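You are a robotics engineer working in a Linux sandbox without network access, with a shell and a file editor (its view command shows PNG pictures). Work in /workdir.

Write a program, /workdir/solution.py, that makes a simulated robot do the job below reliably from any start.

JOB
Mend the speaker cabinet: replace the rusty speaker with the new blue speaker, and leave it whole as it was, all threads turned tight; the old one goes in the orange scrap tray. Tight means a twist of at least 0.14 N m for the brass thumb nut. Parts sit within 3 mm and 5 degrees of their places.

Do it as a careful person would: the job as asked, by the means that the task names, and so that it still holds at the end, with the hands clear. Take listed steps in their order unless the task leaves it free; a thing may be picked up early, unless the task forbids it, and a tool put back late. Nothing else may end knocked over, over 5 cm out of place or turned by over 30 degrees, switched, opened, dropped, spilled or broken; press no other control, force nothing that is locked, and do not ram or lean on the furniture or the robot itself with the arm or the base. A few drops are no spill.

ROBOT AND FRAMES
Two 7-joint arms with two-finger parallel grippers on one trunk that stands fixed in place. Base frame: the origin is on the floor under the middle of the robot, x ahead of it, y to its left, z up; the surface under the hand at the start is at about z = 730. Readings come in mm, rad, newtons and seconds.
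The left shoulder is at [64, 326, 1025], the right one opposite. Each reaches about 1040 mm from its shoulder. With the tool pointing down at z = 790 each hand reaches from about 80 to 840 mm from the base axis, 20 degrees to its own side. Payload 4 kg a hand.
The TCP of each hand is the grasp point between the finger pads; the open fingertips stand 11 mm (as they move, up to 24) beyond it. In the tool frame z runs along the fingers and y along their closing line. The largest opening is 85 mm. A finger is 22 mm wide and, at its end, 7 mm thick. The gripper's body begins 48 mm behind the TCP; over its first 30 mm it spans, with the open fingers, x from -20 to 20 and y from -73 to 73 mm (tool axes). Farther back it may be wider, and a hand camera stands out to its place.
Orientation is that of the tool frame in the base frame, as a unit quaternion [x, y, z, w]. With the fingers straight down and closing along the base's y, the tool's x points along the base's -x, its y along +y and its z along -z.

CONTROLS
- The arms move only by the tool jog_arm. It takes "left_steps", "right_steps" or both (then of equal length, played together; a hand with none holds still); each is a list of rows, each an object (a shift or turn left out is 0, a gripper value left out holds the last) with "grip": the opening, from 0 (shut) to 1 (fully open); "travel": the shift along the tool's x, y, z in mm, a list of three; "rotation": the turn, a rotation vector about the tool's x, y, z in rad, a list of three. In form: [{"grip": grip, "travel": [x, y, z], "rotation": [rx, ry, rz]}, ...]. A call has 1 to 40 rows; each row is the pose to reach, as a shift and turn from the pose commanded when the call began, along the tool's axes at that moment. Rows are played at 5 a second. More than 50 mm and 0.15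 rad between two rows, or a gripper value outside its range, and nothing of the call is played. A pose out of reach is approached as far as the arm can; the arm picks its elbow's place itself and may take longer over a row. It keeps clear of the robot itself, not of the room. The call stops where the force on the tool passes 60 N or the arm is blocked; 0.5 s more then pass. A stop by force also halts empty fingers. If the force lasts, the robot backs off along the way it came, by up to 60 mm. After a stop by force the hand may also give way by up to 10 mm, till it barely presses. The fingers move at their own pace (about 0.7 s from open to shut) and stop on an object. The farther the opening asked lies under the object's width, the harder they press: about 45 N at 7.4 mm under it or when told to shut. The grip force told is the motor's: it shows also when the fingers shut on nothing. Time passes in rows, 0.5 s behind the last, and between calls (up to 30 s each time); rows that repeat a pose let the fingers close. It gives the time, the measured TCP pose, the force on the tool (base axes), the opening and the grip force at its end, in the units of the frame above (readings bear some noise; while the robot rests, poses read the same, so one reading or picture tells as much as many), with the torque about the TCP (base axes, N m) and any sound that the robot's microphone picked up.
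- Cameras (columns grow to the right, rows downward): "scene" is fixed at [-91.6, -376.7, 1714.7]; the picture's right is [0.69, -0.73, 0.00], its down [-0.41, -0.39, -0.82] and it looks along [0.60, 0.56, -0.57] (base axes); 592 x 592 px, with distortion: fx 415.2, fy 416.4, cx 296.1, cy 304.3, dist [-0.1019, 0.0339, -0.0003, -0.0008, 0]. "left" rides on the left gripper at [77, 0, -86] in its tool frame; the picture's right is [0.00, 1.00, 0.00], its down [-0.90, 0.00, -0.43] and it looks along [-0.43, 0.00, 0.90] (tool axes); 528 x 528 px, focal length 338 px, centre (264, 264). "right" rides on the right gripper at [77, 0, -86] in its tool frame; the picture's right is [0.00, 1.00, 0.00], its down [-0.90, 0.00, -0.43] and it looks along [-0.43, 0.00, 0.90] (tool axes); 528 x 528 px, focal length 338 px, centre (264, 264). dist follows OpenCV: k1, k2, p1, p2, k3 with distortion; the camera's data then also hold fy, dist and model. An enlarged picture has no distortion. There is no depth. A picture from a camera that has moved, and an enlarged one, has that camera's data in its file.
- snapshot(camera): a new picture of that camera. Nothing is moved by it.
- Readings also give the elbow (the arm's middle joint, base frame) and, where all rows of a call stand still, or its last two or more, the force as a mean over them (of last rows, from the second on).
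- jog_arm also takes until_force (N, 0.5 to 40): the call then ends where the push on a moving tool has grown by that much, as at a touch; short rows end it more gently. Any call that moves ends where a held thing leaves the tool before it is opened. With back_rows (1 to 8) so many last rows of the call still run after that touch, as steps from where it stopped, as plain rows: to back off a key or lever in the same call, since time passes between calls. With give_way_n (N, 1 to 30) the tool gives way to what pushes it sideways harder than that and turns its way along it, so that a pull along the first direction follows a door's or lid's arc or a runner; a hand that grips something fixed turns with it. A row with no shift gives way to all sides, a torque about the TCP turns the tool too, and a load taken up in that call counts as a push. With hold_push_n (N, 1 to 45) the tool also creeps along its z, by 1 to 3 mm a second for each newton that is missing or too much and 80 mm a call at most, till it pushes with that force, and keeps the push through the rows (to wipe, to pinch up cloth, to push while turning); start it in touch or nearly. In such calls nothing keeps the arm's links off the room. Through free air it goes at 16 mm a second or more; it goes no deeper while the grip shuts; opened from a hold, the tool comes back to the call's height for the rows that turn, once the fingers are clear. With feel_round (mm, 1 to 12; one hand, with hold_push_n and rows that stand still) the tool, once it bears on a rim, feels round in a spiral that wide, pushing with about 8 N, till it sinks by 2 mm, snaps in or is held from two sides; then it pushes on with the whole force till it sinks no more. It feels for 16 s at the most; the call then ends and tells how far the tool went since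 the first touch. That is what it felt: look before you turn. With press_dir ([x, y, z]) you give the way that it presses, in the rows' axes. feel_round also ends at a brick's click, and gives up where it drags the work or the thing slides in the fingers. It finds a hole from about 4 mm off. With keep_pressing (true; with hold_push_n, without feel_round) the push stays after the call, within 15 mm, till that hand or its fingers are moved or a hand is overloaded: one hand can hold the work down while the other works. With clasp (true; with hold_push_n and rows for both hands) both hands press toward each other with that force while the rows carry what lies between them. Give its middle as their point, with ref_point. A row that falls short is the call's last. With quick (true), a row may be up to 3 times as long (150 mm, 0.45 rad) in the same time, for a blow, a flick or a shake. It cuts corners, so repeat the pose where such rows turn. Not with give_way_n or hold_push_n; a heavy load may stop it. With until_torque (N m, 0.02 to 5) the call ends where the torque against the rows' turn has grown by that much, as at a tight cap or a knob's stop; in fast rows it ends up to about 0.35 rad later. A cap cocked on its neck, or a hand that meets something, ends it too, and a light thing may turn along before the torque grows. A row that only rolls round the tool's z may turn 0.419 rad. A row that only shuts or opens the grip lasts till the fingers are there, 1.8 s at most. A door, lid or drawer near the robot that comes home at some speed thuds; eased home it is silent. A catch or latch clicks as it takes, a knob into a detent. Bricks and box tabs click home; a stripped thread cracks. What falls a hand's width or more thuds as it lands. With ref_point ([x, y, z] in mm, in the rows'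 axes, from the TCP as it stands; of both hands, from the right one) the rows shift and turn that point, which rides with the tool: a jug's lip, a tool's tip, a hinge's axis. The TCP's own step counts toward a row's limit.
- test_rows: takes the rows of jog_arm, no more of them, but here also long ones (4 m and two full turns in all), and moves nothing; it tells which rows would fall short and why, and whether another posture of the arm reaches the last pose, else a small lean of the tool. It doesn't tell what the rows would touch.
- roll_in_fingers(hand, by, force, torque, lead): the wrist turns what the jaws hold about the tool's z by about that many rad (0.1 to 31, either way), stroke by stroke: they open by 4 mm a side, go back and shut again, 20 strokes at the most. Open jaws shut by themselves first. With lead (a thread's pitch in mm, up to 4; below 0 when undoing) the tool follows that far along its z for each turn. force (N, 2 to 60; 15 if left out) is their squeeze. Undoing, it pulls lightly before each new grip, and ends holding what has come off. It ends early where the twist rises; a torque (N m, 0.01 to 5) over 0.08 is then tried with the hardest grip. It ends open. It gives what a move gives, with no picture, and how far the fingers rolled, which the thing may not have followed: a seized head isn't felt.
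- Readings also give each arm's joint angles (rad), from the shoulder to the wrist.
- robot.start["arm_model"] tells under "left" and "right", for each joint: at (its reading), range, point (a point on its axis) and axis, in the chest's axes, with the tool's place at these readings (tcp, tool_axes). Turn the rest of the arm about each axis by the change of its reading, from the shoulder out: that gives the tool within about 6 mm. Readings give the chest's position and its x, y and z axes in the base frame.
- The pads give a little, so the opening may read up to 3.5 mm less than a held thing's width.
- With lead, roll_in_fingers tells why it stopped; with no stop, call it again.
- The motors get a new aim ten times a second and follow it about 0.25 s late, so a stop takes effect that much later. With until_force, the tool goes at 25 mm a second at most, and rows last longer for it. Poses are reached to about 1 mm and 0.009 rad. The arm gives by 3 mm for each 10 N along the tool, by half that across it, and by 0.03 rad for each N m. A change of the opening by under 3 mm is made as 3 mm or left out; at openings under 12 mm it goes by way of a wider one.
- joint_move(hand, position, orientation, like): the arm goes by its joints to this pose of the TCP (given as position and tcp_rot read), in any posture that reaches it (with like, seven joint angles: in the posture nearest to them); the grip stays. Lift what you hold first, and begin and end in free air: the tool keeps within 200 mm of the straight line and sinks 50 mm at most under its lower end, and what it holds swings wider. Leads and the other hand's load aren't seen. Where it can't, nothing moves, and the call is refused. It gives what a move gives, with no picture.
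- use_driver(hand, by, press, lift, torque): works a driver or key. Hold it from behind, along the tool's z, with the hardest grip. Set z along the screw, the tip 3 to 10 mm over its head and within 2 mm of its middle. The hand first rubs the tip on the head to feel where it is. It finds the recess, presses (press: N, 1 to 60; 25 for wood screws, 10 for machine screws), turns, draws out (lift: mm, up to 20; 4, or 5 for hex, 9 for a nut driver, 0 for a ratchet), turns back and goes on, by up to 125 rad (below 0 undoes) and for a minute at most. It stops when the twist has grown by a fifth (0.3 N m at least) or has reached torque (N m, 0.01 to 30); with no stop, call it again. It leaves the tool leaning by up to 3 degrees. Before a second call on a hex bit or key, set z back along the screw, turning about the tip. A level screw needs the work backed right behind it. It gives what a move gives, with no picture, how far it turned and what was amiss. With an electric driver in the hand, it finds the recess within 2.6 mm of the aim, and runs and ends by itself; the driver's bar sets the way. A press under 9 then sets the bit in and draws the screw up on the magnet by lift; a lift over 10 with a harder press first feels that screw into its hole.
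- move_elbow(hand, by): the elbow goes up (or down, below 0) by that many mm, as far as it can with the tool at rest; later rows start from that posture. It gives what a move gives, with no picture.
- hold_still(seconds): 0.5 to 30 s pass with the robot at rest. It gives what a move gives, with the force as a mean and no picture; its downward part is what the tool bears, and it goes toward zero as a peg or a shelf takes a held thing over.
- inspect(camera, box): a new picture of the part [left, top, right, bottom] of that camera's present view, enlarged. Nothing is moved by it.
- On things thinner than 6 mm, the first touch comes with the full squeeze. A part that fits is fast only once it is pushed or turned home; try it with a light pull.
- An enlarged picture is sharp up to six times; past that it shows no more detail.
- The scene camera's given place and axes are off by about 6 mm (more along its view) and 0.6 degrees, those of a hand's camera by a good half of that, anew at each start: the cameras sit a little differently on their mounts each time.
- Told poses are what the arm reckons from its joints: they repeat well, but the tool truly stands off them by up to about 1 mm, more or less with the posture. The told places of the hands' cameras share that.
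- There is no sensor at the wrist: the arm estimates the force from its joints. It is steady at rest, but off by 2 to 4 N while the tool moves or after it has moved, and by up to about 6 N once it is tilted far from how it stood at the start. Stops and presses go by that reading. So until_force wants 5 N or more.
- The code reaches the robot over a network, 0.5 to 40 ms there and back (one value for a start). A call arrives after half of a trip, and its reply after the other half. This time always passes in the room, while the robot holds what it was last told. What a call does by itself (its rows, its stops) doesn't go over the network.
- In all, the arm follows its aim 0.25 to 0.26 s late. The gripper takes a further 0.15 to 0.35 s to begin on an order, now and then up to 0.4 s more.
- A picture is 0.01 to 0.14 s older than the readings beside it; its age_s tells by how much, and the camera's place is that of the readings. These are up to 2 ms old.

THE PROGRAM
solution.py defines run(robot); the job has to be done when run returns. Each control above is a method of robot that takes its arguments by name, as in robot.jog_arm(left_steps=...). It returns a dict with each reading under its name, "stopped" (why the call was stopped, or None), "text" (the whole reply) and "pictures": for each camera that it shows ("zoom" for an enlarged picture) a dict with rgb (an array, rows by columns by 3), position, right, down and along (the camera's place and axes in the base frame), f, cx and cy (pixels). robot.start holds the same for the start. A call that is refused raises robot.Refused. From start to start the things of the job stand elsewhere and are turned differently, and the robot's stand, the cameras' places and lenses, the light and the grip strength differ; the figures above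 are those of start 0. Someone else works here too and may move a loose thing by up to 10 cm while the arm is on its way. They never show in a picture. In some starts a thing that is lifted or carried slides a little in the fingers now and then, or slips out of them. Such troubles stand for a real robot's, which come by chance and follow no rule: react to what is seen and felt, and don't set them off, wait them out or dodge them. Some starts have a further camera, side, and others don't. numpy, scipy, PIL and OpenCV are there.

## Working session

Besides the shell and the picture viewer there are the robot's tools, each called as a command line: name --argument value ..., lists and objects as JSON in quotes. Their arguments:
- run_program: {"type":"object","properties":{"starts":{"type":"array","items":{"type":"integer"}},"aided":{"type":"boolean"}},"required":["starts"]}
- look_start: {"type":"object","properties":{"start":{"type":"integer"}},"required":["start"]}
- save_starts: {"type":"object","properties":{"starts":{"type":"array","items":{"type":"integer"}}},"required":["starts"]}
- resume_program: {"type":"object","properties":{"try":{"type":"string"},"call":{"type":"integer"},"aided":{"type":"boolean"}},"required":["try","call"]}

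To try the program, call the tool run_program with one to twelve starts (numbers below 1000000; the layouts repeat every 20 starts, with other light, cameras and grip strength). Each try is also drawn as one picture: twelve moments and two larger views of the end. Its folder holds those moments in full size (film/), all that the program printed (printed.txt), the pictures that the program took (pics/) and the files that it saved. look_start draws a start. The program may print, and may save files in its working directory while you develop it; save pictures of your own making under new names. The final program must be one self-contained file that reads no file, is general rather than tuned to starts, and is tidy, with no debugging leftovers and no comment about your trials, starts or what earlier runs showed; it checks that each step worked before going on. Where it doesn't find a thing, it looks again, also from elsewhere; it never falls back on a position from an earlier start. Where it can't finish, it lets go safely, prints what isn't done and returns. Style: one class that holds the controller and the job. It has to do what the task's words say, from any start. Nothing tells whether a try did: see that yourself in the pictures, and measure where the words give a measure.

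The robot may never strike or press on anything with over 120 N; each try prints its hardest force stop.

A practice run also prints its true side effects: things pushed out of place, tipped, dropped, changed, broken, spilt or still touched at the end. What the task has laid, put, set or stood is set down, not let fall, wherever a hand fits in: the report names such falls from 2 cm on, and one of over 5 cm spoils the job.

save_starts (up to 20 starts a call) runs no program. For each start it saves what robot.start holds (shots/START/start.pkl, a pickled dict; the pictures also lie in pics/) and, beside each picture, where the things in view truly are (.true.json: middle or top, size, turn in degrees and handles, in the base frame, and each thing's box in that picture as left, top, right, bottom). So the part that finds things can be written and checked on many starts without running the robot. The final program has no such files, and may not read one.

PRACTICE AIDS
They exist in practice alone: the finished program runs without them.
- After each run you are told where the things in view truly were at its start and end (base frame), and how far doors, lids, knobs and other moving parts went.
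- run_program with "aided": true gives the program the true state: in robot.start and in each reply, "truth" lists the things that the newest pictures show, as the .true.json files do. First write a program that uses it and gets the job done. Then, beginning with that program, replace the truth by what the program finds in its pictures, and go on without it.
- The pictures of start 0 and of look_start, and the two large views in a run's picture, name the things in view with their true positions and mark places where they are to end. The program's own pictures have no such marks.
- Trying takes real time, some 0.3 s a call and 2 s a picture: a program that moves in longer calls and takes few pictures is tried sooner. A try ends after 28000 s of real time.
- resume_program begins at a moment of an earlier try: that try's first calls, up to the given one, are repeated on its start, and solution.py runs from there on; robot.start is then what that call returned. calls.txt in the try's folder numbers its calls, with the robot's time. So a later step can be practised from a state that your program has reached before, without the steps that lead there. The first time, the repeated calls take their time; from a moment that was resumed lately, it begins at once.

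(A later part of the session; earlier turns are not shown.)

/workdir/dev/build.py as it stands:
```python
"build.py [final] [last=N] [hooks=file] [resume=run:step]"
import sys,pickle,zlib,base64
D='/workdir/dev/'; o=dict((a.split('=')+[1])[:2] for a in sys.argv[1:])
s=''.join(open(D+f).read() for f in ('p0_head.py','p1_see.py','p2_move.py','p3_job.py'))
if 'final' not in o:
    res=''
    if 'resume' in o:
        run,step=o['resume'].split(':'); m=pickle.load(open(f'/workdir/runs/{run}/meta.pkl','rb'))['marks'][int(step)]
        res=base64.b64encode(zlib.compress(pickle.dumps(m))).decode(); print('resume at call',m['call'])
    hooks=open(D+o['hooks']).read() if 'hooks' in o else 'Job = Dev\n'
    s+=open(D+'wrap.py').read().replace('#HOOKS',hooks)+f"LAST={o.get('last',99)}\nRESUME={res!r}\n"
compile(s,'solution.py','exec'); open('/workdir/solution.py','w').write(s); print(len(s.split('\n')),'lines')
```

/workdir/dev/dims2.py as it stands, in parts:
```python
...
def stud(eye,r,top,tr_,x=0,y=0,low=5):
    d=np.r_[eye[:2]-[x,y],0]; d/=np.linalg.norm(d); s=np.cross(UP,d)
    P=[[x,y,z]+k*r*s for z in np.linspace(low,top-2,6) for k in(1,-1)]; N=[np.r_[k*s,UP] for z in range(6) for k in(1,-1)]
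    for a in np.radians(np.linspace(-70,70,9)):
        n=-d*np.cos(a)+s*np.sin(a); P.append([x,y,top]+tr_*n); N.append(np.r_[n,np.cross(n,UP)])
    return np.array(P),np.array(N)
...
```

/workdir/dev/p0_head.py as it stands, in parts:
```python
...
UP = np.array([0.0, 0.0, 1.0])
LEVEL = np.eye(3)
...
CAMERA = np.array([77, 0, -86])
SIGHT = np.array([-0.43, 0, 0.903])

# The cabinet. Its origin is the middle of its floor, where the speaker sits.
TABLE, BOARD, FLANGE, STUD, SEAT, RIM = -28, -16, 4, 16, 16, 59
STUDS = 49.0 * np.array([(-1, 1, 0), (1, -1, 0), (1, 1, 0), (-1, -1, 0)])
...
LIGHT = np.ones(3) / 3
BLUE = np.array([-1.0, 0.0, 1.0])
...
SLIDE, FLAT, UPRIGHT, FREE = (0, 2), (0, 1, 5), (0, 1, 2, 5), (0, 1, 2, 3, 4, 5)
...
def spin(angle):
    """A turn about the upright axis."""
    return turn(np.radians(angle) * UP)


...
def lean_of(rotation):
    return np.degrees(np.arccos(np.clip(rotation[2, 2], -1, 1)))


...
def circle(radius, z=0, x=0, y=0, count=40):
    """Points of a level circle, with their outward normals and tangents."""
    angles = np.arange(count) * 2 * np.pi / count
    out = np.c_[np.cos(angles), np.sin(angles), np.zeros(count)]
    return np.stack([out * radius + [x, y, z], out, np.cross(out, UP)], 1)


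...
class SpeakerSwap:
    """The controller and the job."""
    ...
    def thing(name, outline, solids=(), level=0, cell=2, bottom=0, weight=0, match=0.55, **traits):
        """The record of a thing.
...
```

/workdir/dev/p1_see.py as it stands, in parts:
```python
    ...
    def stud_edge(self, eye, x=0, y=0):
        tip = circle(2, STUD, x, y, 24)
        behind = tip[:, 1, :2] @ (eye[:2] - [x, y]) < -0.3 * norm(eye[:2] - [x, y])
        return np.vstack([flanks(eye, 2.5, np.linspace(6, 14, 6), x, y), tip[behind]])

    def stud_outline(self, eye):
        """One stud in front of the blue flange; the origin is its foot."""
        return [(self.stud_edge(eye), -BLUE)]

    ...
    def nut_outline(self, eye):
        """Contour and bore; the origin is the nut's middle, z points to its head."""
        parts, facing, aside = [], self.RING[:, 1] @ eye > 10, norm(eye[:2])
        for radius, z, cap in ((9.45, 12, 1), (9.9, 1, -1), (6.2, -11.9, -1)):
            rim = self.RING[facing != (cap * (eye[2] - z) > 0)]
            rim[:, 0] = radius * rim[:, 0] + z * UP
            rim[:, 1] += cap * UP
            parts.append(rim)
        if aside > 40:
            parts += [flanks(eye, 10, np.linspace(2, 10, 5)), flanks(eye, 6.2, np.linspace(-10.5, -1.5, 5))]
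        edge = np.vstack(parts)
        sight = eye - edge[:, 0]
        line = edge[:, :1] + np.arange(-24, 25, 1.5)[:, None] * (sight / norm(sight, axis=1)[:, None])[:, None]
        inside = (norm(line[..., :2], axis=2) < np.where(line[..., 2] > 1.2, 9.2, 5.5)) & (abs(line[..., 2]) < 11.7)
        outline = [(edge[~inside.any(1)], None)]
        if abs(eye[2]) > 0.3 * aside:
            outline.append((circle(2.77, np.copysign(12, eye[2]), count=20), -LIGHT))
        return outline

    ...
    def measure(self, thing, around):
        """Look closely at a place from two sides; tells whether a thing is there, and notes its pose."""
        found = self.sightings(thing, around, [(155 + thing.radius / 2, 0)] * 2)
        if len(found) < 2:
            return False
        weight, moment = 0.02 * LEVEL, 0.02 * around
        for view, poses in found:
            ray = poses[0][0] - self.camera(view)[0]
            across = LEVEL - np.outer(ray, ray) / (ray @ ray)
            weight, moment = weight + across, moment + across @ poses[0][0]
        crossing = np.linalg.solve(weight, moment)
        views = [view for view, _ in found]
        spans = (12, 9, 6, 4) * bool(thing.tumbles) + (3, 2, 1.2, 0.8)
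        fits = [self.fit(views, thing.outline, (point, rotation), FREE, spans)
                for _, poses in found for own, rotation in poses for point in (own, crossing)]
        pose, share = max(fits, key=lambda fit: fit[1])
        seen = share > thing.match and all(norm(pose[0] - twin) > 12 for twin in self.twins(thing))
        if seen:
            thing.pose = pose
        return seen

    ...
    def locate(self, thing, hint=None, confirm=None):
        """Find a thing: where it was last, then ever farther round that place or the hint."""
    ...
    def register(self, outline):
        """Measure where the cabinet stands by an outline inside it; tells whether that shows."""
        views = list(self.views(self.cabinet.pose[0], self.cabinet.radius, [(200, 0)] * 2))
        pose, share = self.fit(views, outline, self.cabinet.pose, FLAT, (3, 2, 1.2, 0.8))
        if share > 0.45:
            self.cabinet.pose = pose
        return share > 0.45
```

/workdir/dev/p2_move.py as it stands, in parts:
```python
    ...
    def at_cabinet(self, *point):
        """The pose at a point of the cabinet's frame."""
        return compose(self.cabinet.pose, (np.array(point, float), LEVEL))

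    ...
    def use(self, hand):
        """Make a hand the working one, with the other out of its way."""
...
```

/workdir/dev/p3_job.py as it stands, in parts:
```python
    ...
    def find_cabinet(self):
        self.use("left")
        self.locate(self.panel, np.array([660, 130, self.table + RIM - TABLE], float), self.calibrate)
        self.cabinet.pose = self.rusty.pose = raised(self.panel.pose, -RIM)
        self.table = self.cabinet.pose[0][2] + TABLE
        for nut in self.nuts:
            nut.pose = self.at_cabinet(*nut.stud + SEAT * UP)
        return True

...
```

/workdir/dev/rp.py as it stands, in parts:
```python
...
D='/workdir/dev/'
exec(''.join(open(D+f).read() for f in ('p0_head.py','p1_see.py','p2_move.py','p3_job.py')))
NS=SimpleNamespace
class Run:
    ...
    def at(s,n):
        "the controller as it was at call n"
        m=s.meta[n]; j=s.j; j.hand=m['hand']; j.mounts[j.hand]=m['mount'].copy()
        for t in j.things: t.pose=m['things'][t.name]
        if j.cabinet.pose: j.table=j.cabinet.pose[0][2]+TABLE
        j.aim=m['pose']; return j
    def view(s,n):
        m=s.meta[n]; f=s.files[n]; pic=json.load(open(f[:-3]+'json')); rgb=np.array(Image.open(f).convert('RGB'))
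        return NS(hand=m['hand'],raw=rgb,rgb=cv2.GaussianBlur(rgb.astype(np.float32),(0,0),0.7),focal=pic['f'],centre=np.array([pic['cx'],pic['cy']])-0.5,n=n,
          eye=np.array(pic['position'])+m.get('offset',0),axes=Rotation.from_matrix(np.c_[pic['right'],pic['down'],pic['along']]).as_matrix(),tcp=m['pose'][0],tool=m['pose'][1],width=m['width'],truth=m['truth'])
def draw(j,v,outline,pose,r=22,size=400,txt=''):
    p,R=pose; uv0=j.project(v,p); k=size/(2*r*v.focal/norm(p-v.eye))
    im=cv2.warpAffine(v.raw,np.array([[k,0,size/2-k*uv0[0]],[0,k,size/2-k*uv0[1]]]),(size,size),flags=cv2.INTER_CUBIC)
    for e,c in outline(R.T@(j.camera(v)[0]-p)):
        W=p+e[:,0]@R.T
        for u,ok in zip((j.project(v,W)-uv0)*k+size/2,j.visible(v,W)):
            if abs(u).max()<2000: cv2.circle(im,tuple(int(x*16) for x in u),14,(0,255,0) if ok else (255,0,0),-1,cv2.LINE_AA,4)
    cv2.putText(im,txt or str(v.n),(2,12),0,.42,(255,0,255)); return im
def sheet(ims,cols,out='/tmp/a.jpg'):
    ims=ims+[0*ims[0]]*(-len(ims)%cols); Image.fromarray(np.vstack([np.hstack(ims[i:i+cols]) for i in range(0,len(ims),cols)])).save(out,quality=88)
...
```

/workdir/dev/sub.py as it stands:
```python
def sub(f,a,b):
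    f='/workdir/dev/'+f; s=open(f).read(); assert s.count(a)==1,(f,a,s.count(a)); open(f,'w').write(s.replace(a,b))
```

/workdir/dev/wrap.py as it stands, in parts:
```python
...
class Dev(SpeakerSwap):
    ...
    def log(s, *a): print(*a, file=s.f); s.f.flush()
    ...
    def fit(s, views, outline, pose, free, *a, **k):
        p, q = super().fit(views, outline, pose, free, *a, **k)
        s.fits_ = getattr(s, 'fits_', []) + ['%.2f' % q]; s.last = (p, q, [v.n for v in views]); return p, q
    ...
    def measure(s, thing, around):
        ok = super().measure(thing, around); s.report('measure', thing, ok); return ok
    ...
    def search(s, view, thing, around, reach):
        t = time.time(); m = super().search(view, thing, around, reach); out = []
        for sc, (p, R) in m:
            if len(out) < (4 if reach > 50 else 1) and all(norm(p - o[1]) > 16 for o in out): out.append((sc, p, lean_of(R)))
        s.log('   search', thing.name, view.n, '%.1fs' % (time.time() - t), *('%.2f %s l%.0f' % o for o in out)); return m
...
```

View /tmp/a.jpg

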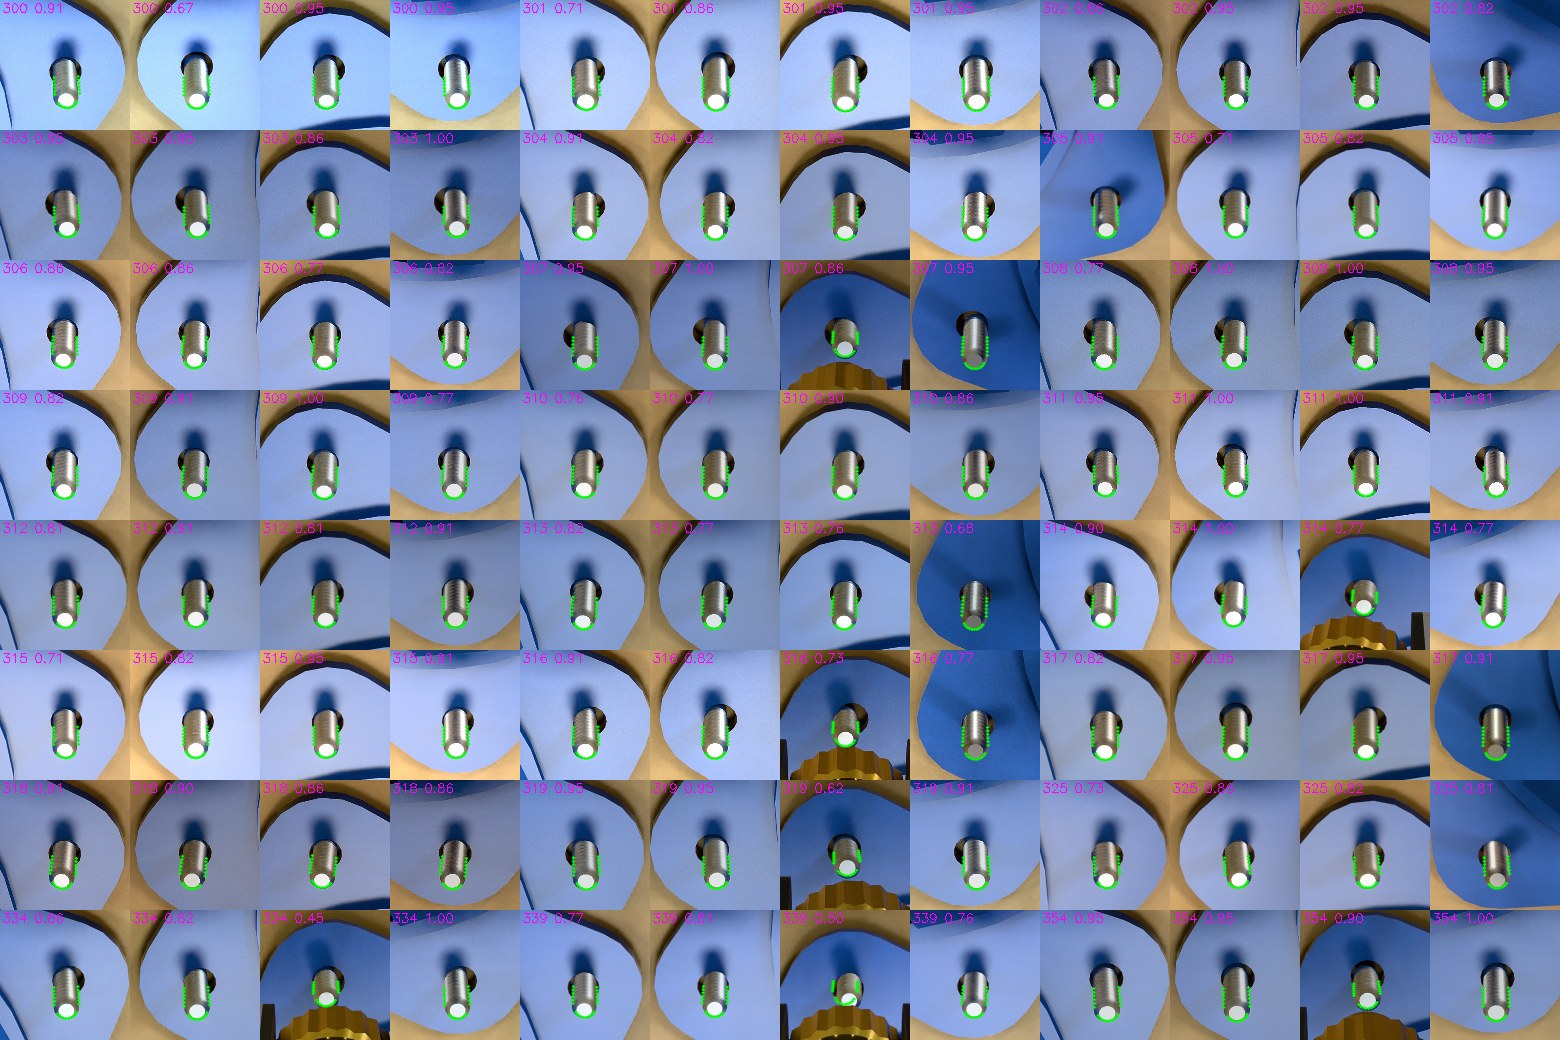

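```bash
cd /workdir/dev; cat > t25.py <<'E'
from rp import *
import re
cases=[]
for d in sorted(glob.glob('/workdir/runs/028*')+glob.glob('/workdir/runs/020*')):
    name=d.split('/')[-1]; r=Run(name); L=open(d+'/log.txt').read().split('\n')
    for i,l in enumerate(L):
        if 'refine the stud' in l:
            a=int(re.search(r'\[(\d+)\]',l).group(1)); k=int(re.search(r'nut (\d)',L[i+1]).group(1))-1
            cases.append((name,r,a,k,r.view(a)))
for rad in (1.4,1.5,1.6,1.7,1.8):
    rows=[];ims=[]
    for name,r,a,k,v in cases:
        j=r.at(a); stud=j.at_cabinet(*STUDS[k])
        s,sq=j.fit([v],j.stud_outline,stud,(0,1),(2.5,1.5,1,.6))
        only=lambda e:[(circle(rad,STUD,count=20),LIGHT)]
        both=lambda e:j.stud_outline(e)+only(e)
        t,tq=j.fit([v],only,stud,(0,1),(2.5,1.5,1,.6,.3))
        b,bq=j.fit([v],both,stud,(0,1),(2.5,1.5,1,.6))
        rows.append((sq,tq,bq,norm(s[0]-t[0]),norm(b[0]-t[0]),norm(b[0]-stud[0])))
        if sq<0.74 or norm(s[0]-b[0])>.3 or bq<.75: ims.append(draw(j,v,both,b,r=9,size=180,txt='%s %.2f %.2f'%(name[-3:],sq,bq)))
    print(rad); print(np.percentile(rows,[0,5,50,95,100],axis=0))
    if rad==1.6: sheet(ims[:21],7)
E
python3 t25.py
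```

```text
1.4
[[0.45 0.4  0.52 0.01 0.01 0.02]
 [0.71 0.44 0.78 0.07 0.02 0.15]
 [0.88 0.55 0.9  0.28 0.21 0.54]
 [1.   0.7  0.98 0.58 0.34 1.2 ]
 [1.   0.75 1.   1.33 0.43 1.45]]
1.5
[[0.45 0.7  0.57 0.09 0.01 0.05]
 [0.71 0.75 0.81 0.14 0.01 0.16]
 [0.88 0.95 0.9  0.25 0.03 0.54]
 [1.   1.   0.98 0.51 0.1  1.27]
 [1.   1.   1.   1.45 0.16 1.55]]
1.6
[[0.45 0.7  0.57 0.13 0.01 0.06]
 [0.71 0.79 0.78 0.15 0.01 0.16]
 [0.88 0.95 0.9  0.28 0.03 0.54]
 [1.   1.   0.98 0.49 0.1  1.26]
 [1.   1.   1.   1.54 0.19 1.58]]
1.7
[[0.45 0.4  0.43 0.02 0.01 0.01]
 [0.71 0.45 0.79 0.08 0.06 0.15]
 [0.88 0.55 0.9  0.32 0.26 0.53]
 [1.   0.65 0.96 0.64 0.37 1.21]
 [1.   0.7  1.   1.59 0.47 1.47]]
1.8
[[0.45 0.3  0.36 0.11 0.08 0.08]
 [0.71 0.35 0.66 0.14 0.11 0.17]
 [0.88 0.4  0.76 0.39 0.41 0.53]
 [1.   0.5  0.93 0.75 0.66 1.18]
 [1.   0.6  0.95 1.78 0.92 1.41]]
```

View /tmp/a.jpg

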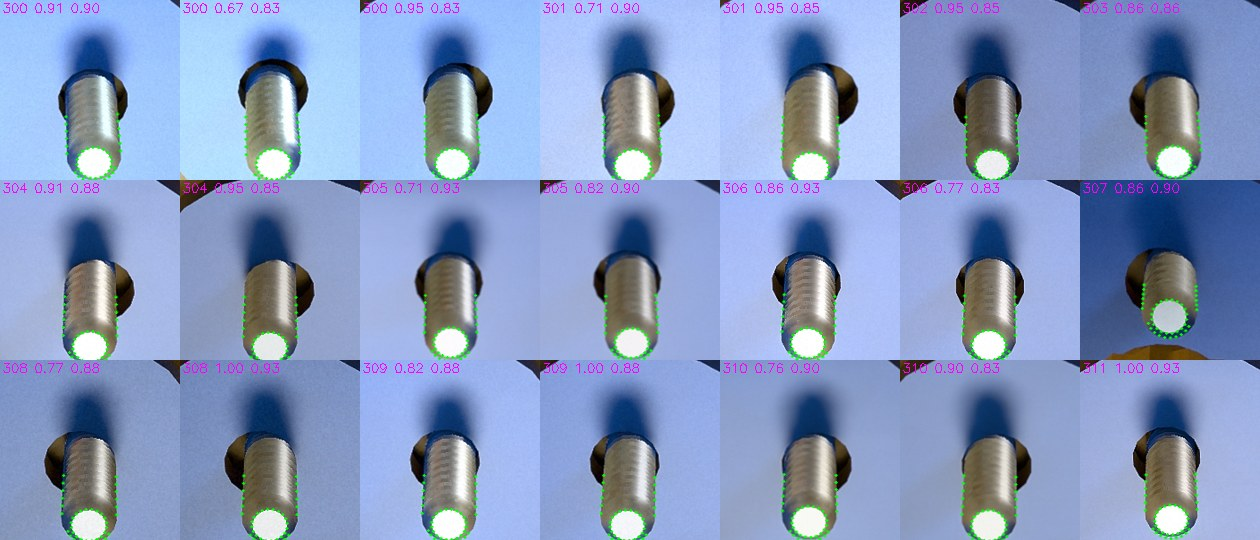

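```bash
cd /workdir/dev; cat sub.py; cat > t26.py <<'E'
from rp import *
import re
from multiprocessing import Pool
def work(d):
    name=d.split('/')[-1]; out=[]
    try: r=Run(name)
    except Exception as e: return out
    L=open(d+'/log.txt').read().split('\n')
    for l in L:
        m=re.match(r'   > measure nut (\d) (True|False) \[([^]]*)\] yaw \S+ lean (\S+) head \S+ \[(\d+), (\d+)\]',l)
        if not m: continue
        k=int(m.group(1))-1; a,b=int(m.group(5)),int(m.group(6)); lean=float(m.group(4))
        if m.group(2)=='True' and lean<5 and a%7: continue
        try: vs=[r.view(a),r.view(b)]
        except KeyError: continue
        j=r.at(a); nut=j.nuts[k]; around=np.array(m.group(3).split(),float); res=[]
        j.views=lambda *x:iter(vs)
        base=j.nut_outline; old=nut.pose
        for o in (base,lambda e:[(x,None) for x,c in base(e)]):
            nut.outline=o; nut.pose=old; qs=[]
            fit=SpeakerSwap.fit
            def f(*x,**kw):
                p,q=fit(j,*x,**kw); qs.append((q,p)); return p,q
            j.fit=f; ok=j.measure(nut,around); q,p=max(qs,key=lambda t:t[0]) if qs else (0,(around,LEVEL))
            wrong=max([w for w,pp in qs if pp[1][:,2]@p[1][:,2]<.9 or norm(pp[0]-p[0])>3],default=0)
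            res.append((ok,q,p,wrong))
        nut.outline=base
        out.append((name,a,lean,m.group(2),res[0][1],res[1][1],res[0][3],res[1][3],norm(res[0][2][0]-res[1][2][0]),np.degrees(np.arccos(np.clip(res[0][2][1][:,2]@res[1][2][1][:,2],-1,1)))))
    return out
if __name__=='__main__':
    ds=sorted(glob.glob('/workdir/runs/02[0-8]*'))
    with Pool(4) as p: rows=sum(p.map(work,ds),[])
    print(len(rows))
    T=np.array([r[4:] for r in rows if r[4]>.5]); print('seen',len(T)); print(np.percentile(T,[0,5,50,95,100],axis=0))
    T=np.array([r[4:] for r in rows if r[4]<=.5]); print('unseen',len(T)); print(np.percentile(T,[0,5,50,95,100],axis=0))
    for r in rows:
        if (r[4]>.5)!=(r[5]>.5) or (r[4]>.5 and (r[8]>1 or r[9]>5)): print(r[:4],np.array(r[4:]))
E
nproc; time timeout 560 python3 t26.py
```

```text
def sub(f,a,b):
    f='/workdir/dev/'+f; s=open(f).read(); assert s.count(a)==1,(f,a,s.count(a)); open(f,'w').write(s.replace(a,b))
2
430
seen 314
[[ 0.51  0.49  0.3   0.23  0.    0.  ]
 [ 0.58  0.56  0.37  0.38  0.    0.  ]
 [ 0.88  0.88  0.47  0.48  0.01  0.03]
 [ 0.96  0.96  0.6   0.62  0.12  0.44]
 [ 0.99  0.99  0.66  0.66  6.34 74.95]]
unseen 116
[[  0.     0.     0.     0.     0.     0.  ]
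 [  0.01   0.     0.     0.     0.     0.  ]
 [  0.28   0.29   0.24   0.26   1.18   2.22]
 [  0.41   0.44   0.35   0.38  22.21 173.97]
 [  0.5    0.52   0.5    0.5   79.38 179.15]]
('021_start207', 220, 46.7, 'False') [0.64 0.85 0.39 0.4  1.6  5.15]
('021_start210', 535, 136.1, 'False') [ 0.88  0.49  0.44  0.47  1.31 12.15]
('021_start214', 299, 135.8, 'True') [ 0.53  0.52  0.51  0.5   6.34 74.95]
('021_start214', 356, 44.6, 'True') [ 0.5   0.52  0.5   0.5   9.75 86.27]
('023_start225', 183, 133.7, 'False') [0.6  0.64 0.55 0.58 1.72 5.26]
('023_start225', 261, 77.6, 'True') [0.61 0.53 0.46 0.42 1.95 6.42]
real	5m59.735s
user	11m42.745s
sys	0m1.014s
```

```bash
cd /workdir/dev; python3 - <<'E'
from sub import sub
sub('p0_head.py','''        """One stud in front of the blue flange; the origin is its foot."""
        return [(self.stud_edge(eye), -BLUE)]''','''        """One stud in front of the blue flange, and its bright tip; the origin is its foot."""
        return [(self.stud_edge(eye), -BLUE), (circle(1.55, STUD, count=20), LIGHT)]''')
sub('p0_head.py','''circle(2.77, np.copysign(12, eye[2]), count=20), -LIGHT))''','''circle(2.77, np.copysign(12, eye[2]), count=20), None))''')
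E
grep -h "the back panel" /workdir/runs/028*/log.txt /workdir/runs/020*/log.txt | grep '   >' | awk '{q=0; for(i=NF;i>0;i--){ if($i ~ /\]$/) break; if($i>q) q=$i}; print $2,q}' | sort -k2 -n | head -12; grep -n "the back panel" /workdir/runs/028_start318/log.txt | grep '   >' | cut -c1-220
```

```text
measure 0.52
measure 0.63
measure 0.64
refine 0.66
refine 0.66
measure 0.69
measure 0.71
refine 0.72
refine 0.73
refine 0.73
refine 0.73
refine 0.73
21:   > calibrate the back panel True [680.6 139.9 818.9] yaw -0.1 lean 0.0 head 0 [8, 11, 14, 18, 21, 24, 27] 0.99 0.97 0.87 0.93 0.97 0.93 0.94 0.88
41:   > calibrate the back panel True [680.6 139.9 818.9] yaw -0.1 lean 0.0 head 0 [33, 36, 39, 42, 45, 48, 51] 0.79 0.91 0.86 0.88 0.91 0.80 0.89 0.87
67:   > measure the back panel True [680.7 140.  819.3] yaw -0.1 lean 0.0 head 98 [77, 80] 0.92 0.93 0.92 0.92 0.35 0.92 0.18 0.08 0.93 0.93 0.92 0.92 0.20 0.92 0.18 0.08
71:   > refine the back panel True [680.6 140.4 819.3] yaw -0.1 lean 0.0 head 98 [85] 0.93
88:   > measure the back panel True [556.  428.9 758. ] yaw -0.2 lean 0.1 head -40 [98, 102] 0.52 0.51 0.52 0.50 0.51 0.48 0.16 0.07 0.51 0.51 0.51 0.50 0.50 0.48 0.16 0.07
682:   > measure the back panel True [557.3 429.1 756.7] yaw -0.2 lean 1.4 head 8 [716, 720] 0.61 0.63 0.52 0.57 0.55 0.55 0.16 0.07 0.62 0.63 0.61 0.57 0.53 0.55 0.17 0.07
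686:   > refine the back panel True [557.1 429.  756.7] yaw -0.3 lean 1.4 head 8 [725] 0.66
692:   > refine the back panel True [682.2 141.1 844.3] yaw 0.1 lean 1.4 head 178 [732] 0.97
706:   > measure the back panel True [681.6 140.3 819. ] yaw -0.0 lean 0.1 head 90 [742, 746] 0.87 0.89 0.88 0.89 0.17 0.87 0.16 0.09 0.89 0.89 0.29 0.89 0.87 0.87 0.17 0.09Traceback (most recent call last):
  File "<stdin>", line 2, in <module>
  File "/workdir/dev/sub.py", line 2, in sub
    f='/workdir/dev/'+f; s=open(f).read(); assert s.count(a)==1,(f,a,s.count(a)); open(f,'w').write(s.replace(a,b))
                                                  ^^^^^^^^^^^^^
AssertionError: ('/workdir/dev/p0_head.py', '        """One stud in front of the blue flange; the origin is its foot."""\n        return [(self.stud_edge(eye), -BLUE)]', 0)
```

```bash
cd /workdir/dev; python3 - <<'E'
from sub import sub
sub('p1_see.py','''        """One stud in front of the blue flange; the origin is its foot."""
        return [(self.stud_edge(eye), -BLUE)]''','''        """One stud in front of the blue flange, and its bright tip; the origin is its foot."""
        return [(self.stud_edge(eye), -BLUE), (circle(1.55, STUD, count=20), LIGHT)]''')
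sub('p1_see.py','''circle(2.77, np.copysign(12, eye[2]), count=20), -LIGHT))''','''circle(2.77, np.copysign(12, eye[2]), count=20), None))''')
E
cat > t27.py <<'E'
from rp import *
r=Run('028_start318'); ims=[]
for ns in ((98,102),(716,720)):
    j=r.at(ns[0]); vs=[r.view(n) for n in ns]
    pose=(np.array([556.,428.9,758.]),LEVEL)
    p,q=j.fit(vs,j.panel_outline,pose,FREE,(3,2,1.2,.8)); print(p[0],q,lean_of(p[1]))
    for v in vs: ims.append(draw(j,v,j.panel_outline,p,r=130,size=600))
sheet(ims,2)
E
python3 t27.py
```

```text
[556.02 429.44 757.94] 0.5052083333333334 0.23575469611976763
[556.47 429.11 756.67] 0.6076388888888888 1.3714270595121167
```

View /tmp/a.jpg

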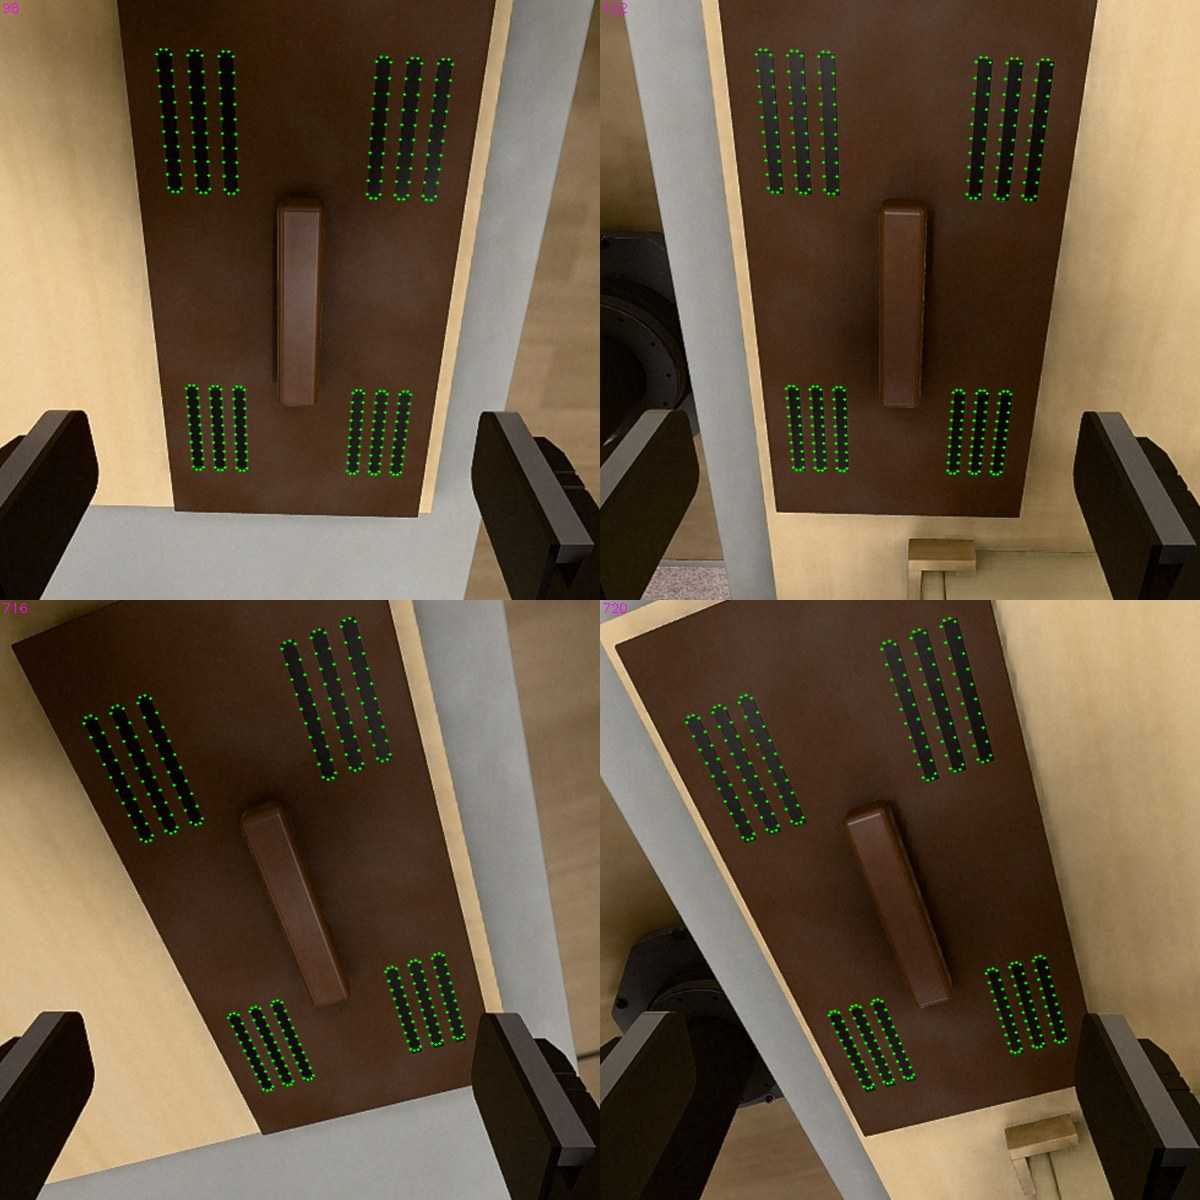

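```bash
cd /workdir/dev; cat > t28.py <<'E'
from rp import *
import re
from multiprocessing import Pool
def work(d):
    name=d.split('/')[-1]; out=[]; r=Run(name)
    for l in open(d+'/log.txt'):
        m=re.match(r'   > measure (.*) True \[([^]]*)\] yaw (\S+) lean (\S+) head \S+ \[(\d+), (\d+)\]',l)
        if not m or float(m.group(4))>3: continue
        a,b=int(m.group(5)),int(m.group(6))
        if m.group(1).startswith('nut') and a%3: continue
        j=r.at(a); t=next(t for t in j.things if t.name==m.group(1)); vs=[r.view(a),r.view(b)]
        pose=np.array(m.group(2).split(),float),spin(float(m.group(3)))
        p,q=j.fit(vs,t.outline,pose,FREE,(2,1.2,.8))
        one=[j.fit([v],t.outline,p,(0,1),(2,1.2,.8)) for v in vs]
        out.append((name[-3:],t.name[:-2] if t in j.nuts else t.name,a,q,j.fit(vs,t.outline,p,FREE,(1.2,))[1],j.fit(vs,t.outline,p,FREE,(1.5,))[1],one[0][1],one[1][1],norm(one[0][0][0]-one[1][0][0])))
    return out
if __name__=='__main__':
    with Pool(2) as p: rows=sum(p.map(work,sorted(glob.glob('/workdir/runs/02[08]*'))),[])
    for n in sorted({r[1] for r in rows}):
        R=sorted([r for r in rows if r[1]==n],key=lambda r:r[3]); print(n,len(R)); print(np.percentile([r[3:] for r in R],[0,50,100],axis=0))
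        for r in R[:3]: print('  ',r[0],r[2],np.array(r[3:]))
E
time python3 t28.py; grep -A1 calibrate /workdir/runs/028_start318/log.txt | cut -c1-200
```

```text
nut 131
[[0.69 0.72 0.75 0.61 0.68 0.01]
 [0.85 0.9  0.92 0.88 0.88 0.14]
 [0.95 0.99 0.99 0.97 0.99 0.69]]
   339 282 [0.69 0.8  0.8  0.61 0.84 0.18]
   301 702 [0.71 0.86 0.9  0.86 0.84 0.63]
   305 225 [0.72 0.75 0.8  0.71 0.76 0.08]
the back panel 97
[[0.53 0.65 0.74 0.55 0.58 0.01]
 [0.84 0.84 0.88 0.85 0.84 0.19]
 [0.94 0.95 0.95 0.95 0.96 0.95]]
   318 98 [0.53 0.7  0.77 0.91 0.95 0.95]
   314 101 [0.62 0.7  0.74 0.76 0.65 0.53]
   318 716 [0.62 0.65 0.74 0.55 0.8  0.67]
the new speaker 72
[[0.73 0.81 0.87 0.73 0.72 0.03]
 [0.87 0.9  0.93 0.89 0.89 0.24]
 [0.94 0.96 0.98 0.98 0.96 0.68]]
   305 394 [0.73 0.83 0.87 0.81 0.8  0.38]
   310 57 [0.73 0.81 0.89 0.82 0.74 0.68]
   306 57 [0.74 0.83 0.89 0.87 0.89 0.36]
the rusty speaker 49
[[0.66 0.77 0.82 0.7  0.59 0.01]
 [0.82 0.86 0.89 0.84 0.81 0.17]
 [0.89 0.92 0.94 0.95 0.95 0.91]]
   318 360 [0.66 0.77 0.87 0.84 0.88 0.91]
   301 357 [0.73 0.77 0.82 0.73 0.77 0.45]
   339 444 [0.73 0.79 0.86 0.92 0.71 0.74]
the scrap tray 73
[[0.62 0.68 0.7  0.48 0.48 0.04]
 [0.79 0.81 0.84 0.87 0.9  0.27]
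 [0.97 0.97 0.97 0.99 1.   0.88]]
   315 66 [0.62 0.68 0.7  0.54 0.73 0.43]
   301 383 [0.65 0.7  0.72 0.91 0.7  0.61]
   354 67 [0.66 0.7  0.73 0.69 0.63 0.25]
   > calibrate the back panel True [680.6 139.9 818.9] yaw -0.1 lean 0.0 head 0 [8, 11, 14, 18, 21, 24, 27] 0.99 0.97 0.87 0.93 0.97 0.93 0.94 0.88
   mount [ 7.4  0.4  1.2 -0.9 -0.4 -1.1] [0. 0. 0.]
--
   > calibrate the back panel True [680.6 139.9 818.9] yaw -0.1 lean 0.0 head 0 [33, 36, 39, 42, 45, 48, 51] 0.79 0.91 0.86 0.88 0.91 0.80 0.89 0.87
   mount [-0.4  0.2  8.2 -0.4 -0.9  3.2] [0.  0.9 0.9]
real	0m12.375s
user	0m22.579s
sys	0m0.567s
```

```bash
cd /workdir; for k in register refine; do grep -h "   > $k" runs/028*/log.txt runs/020*/log.txt runs/015*/log.txt | python3 -c "
import sys,re,collections,numpy as np
D=collections.defaultdict(list)
for l in sys.stdin:
    m=re.match(r'   > \w+ (.*) (True|False)',l); n=re.sub(r' \d','',m.group(1)); D[n].append(float(l.split()[-1]))
for n,v in D.items(): print('$k',n,len(v),sorted(v)[:8],np.median(v))
"; done
```

```text
register the cabinet 68 [0.56, 0.59, 0.6, 0.62, 0.62, 0.62, 0.63, 0.63] 0.755
refine the back panel 101 [0.66, 0.66, 0.66, 0.7, 0.72, 0.72, 0.73, 0.73] 0.85
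refine the rusty speaker 73 [0.64, 0.67, 0.71, 0.74, 0.74, 0.75, 0.76, 0.76] 0.85
refine the scrap tray 36 [0.75, 0.76, 0.76, 0.77, 0.77, 0.79, 0.8, 0.82] 0.95
refine the new speaker 70 [0.77, 0.77, 0.8, 0.81, 0.82, 0.83, 0.83, 0.84] 0.89
refine nut 326 [0.0, 0.0, 0.0, 0.01, 0.05, 0.39, 0.4, 0.42] 0.93
refine the stud 135 [0.45, 0.5, 0.5, 0.5, 0.55, 0.62, 0.67, 0.68] 0.86
```

```bash
cd /workdir/dev; python3 - <<'E'
from sub import sub
sub('p1_see.py','''bool(thing.tumbles) + (3, 2, 1.2, 0.8)''','''bool(thing.tumbles) + (3, 2, 1.2, 0.3 + thing.cell / 2)''')
sub('p1_see.py','''self.cabinet.pose, FLAT, (3, 2, 1.2, 0.8))''','''self.cabinet.pose, FLAT, (3, 2, 1.2, 1.2))''')
sub('p3_job.py','''        self.use("left")
        self.locate(self.panel, np.array([660, 130, self.table + RIM - TABLE], float), self.calibrate)
''','''        """Search for the cabinet by its back panel, beginning in the middle of the left hand's reach."""
        self.use("left")
        self.locate(self.panel, AHEAD + (self.table + RIM - TABLE) * UP, self.calibrate)
''')
sub('p0_head.py','''SIGHT = np.array([-0.43, 0, 0.903])
''','''SIGHT = np.array([-0.43, 0, 0.903])
AHEAD = np.array([660, 130, 0])
''')
sub('p3_job.py','''beginning in the middle of the left hand's reach."""''','''beginning with the bench in front of the robot."""''')
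E
python3 build.py; awk 'length>120' p?_*.py | head
```

```text
1282 lines
```

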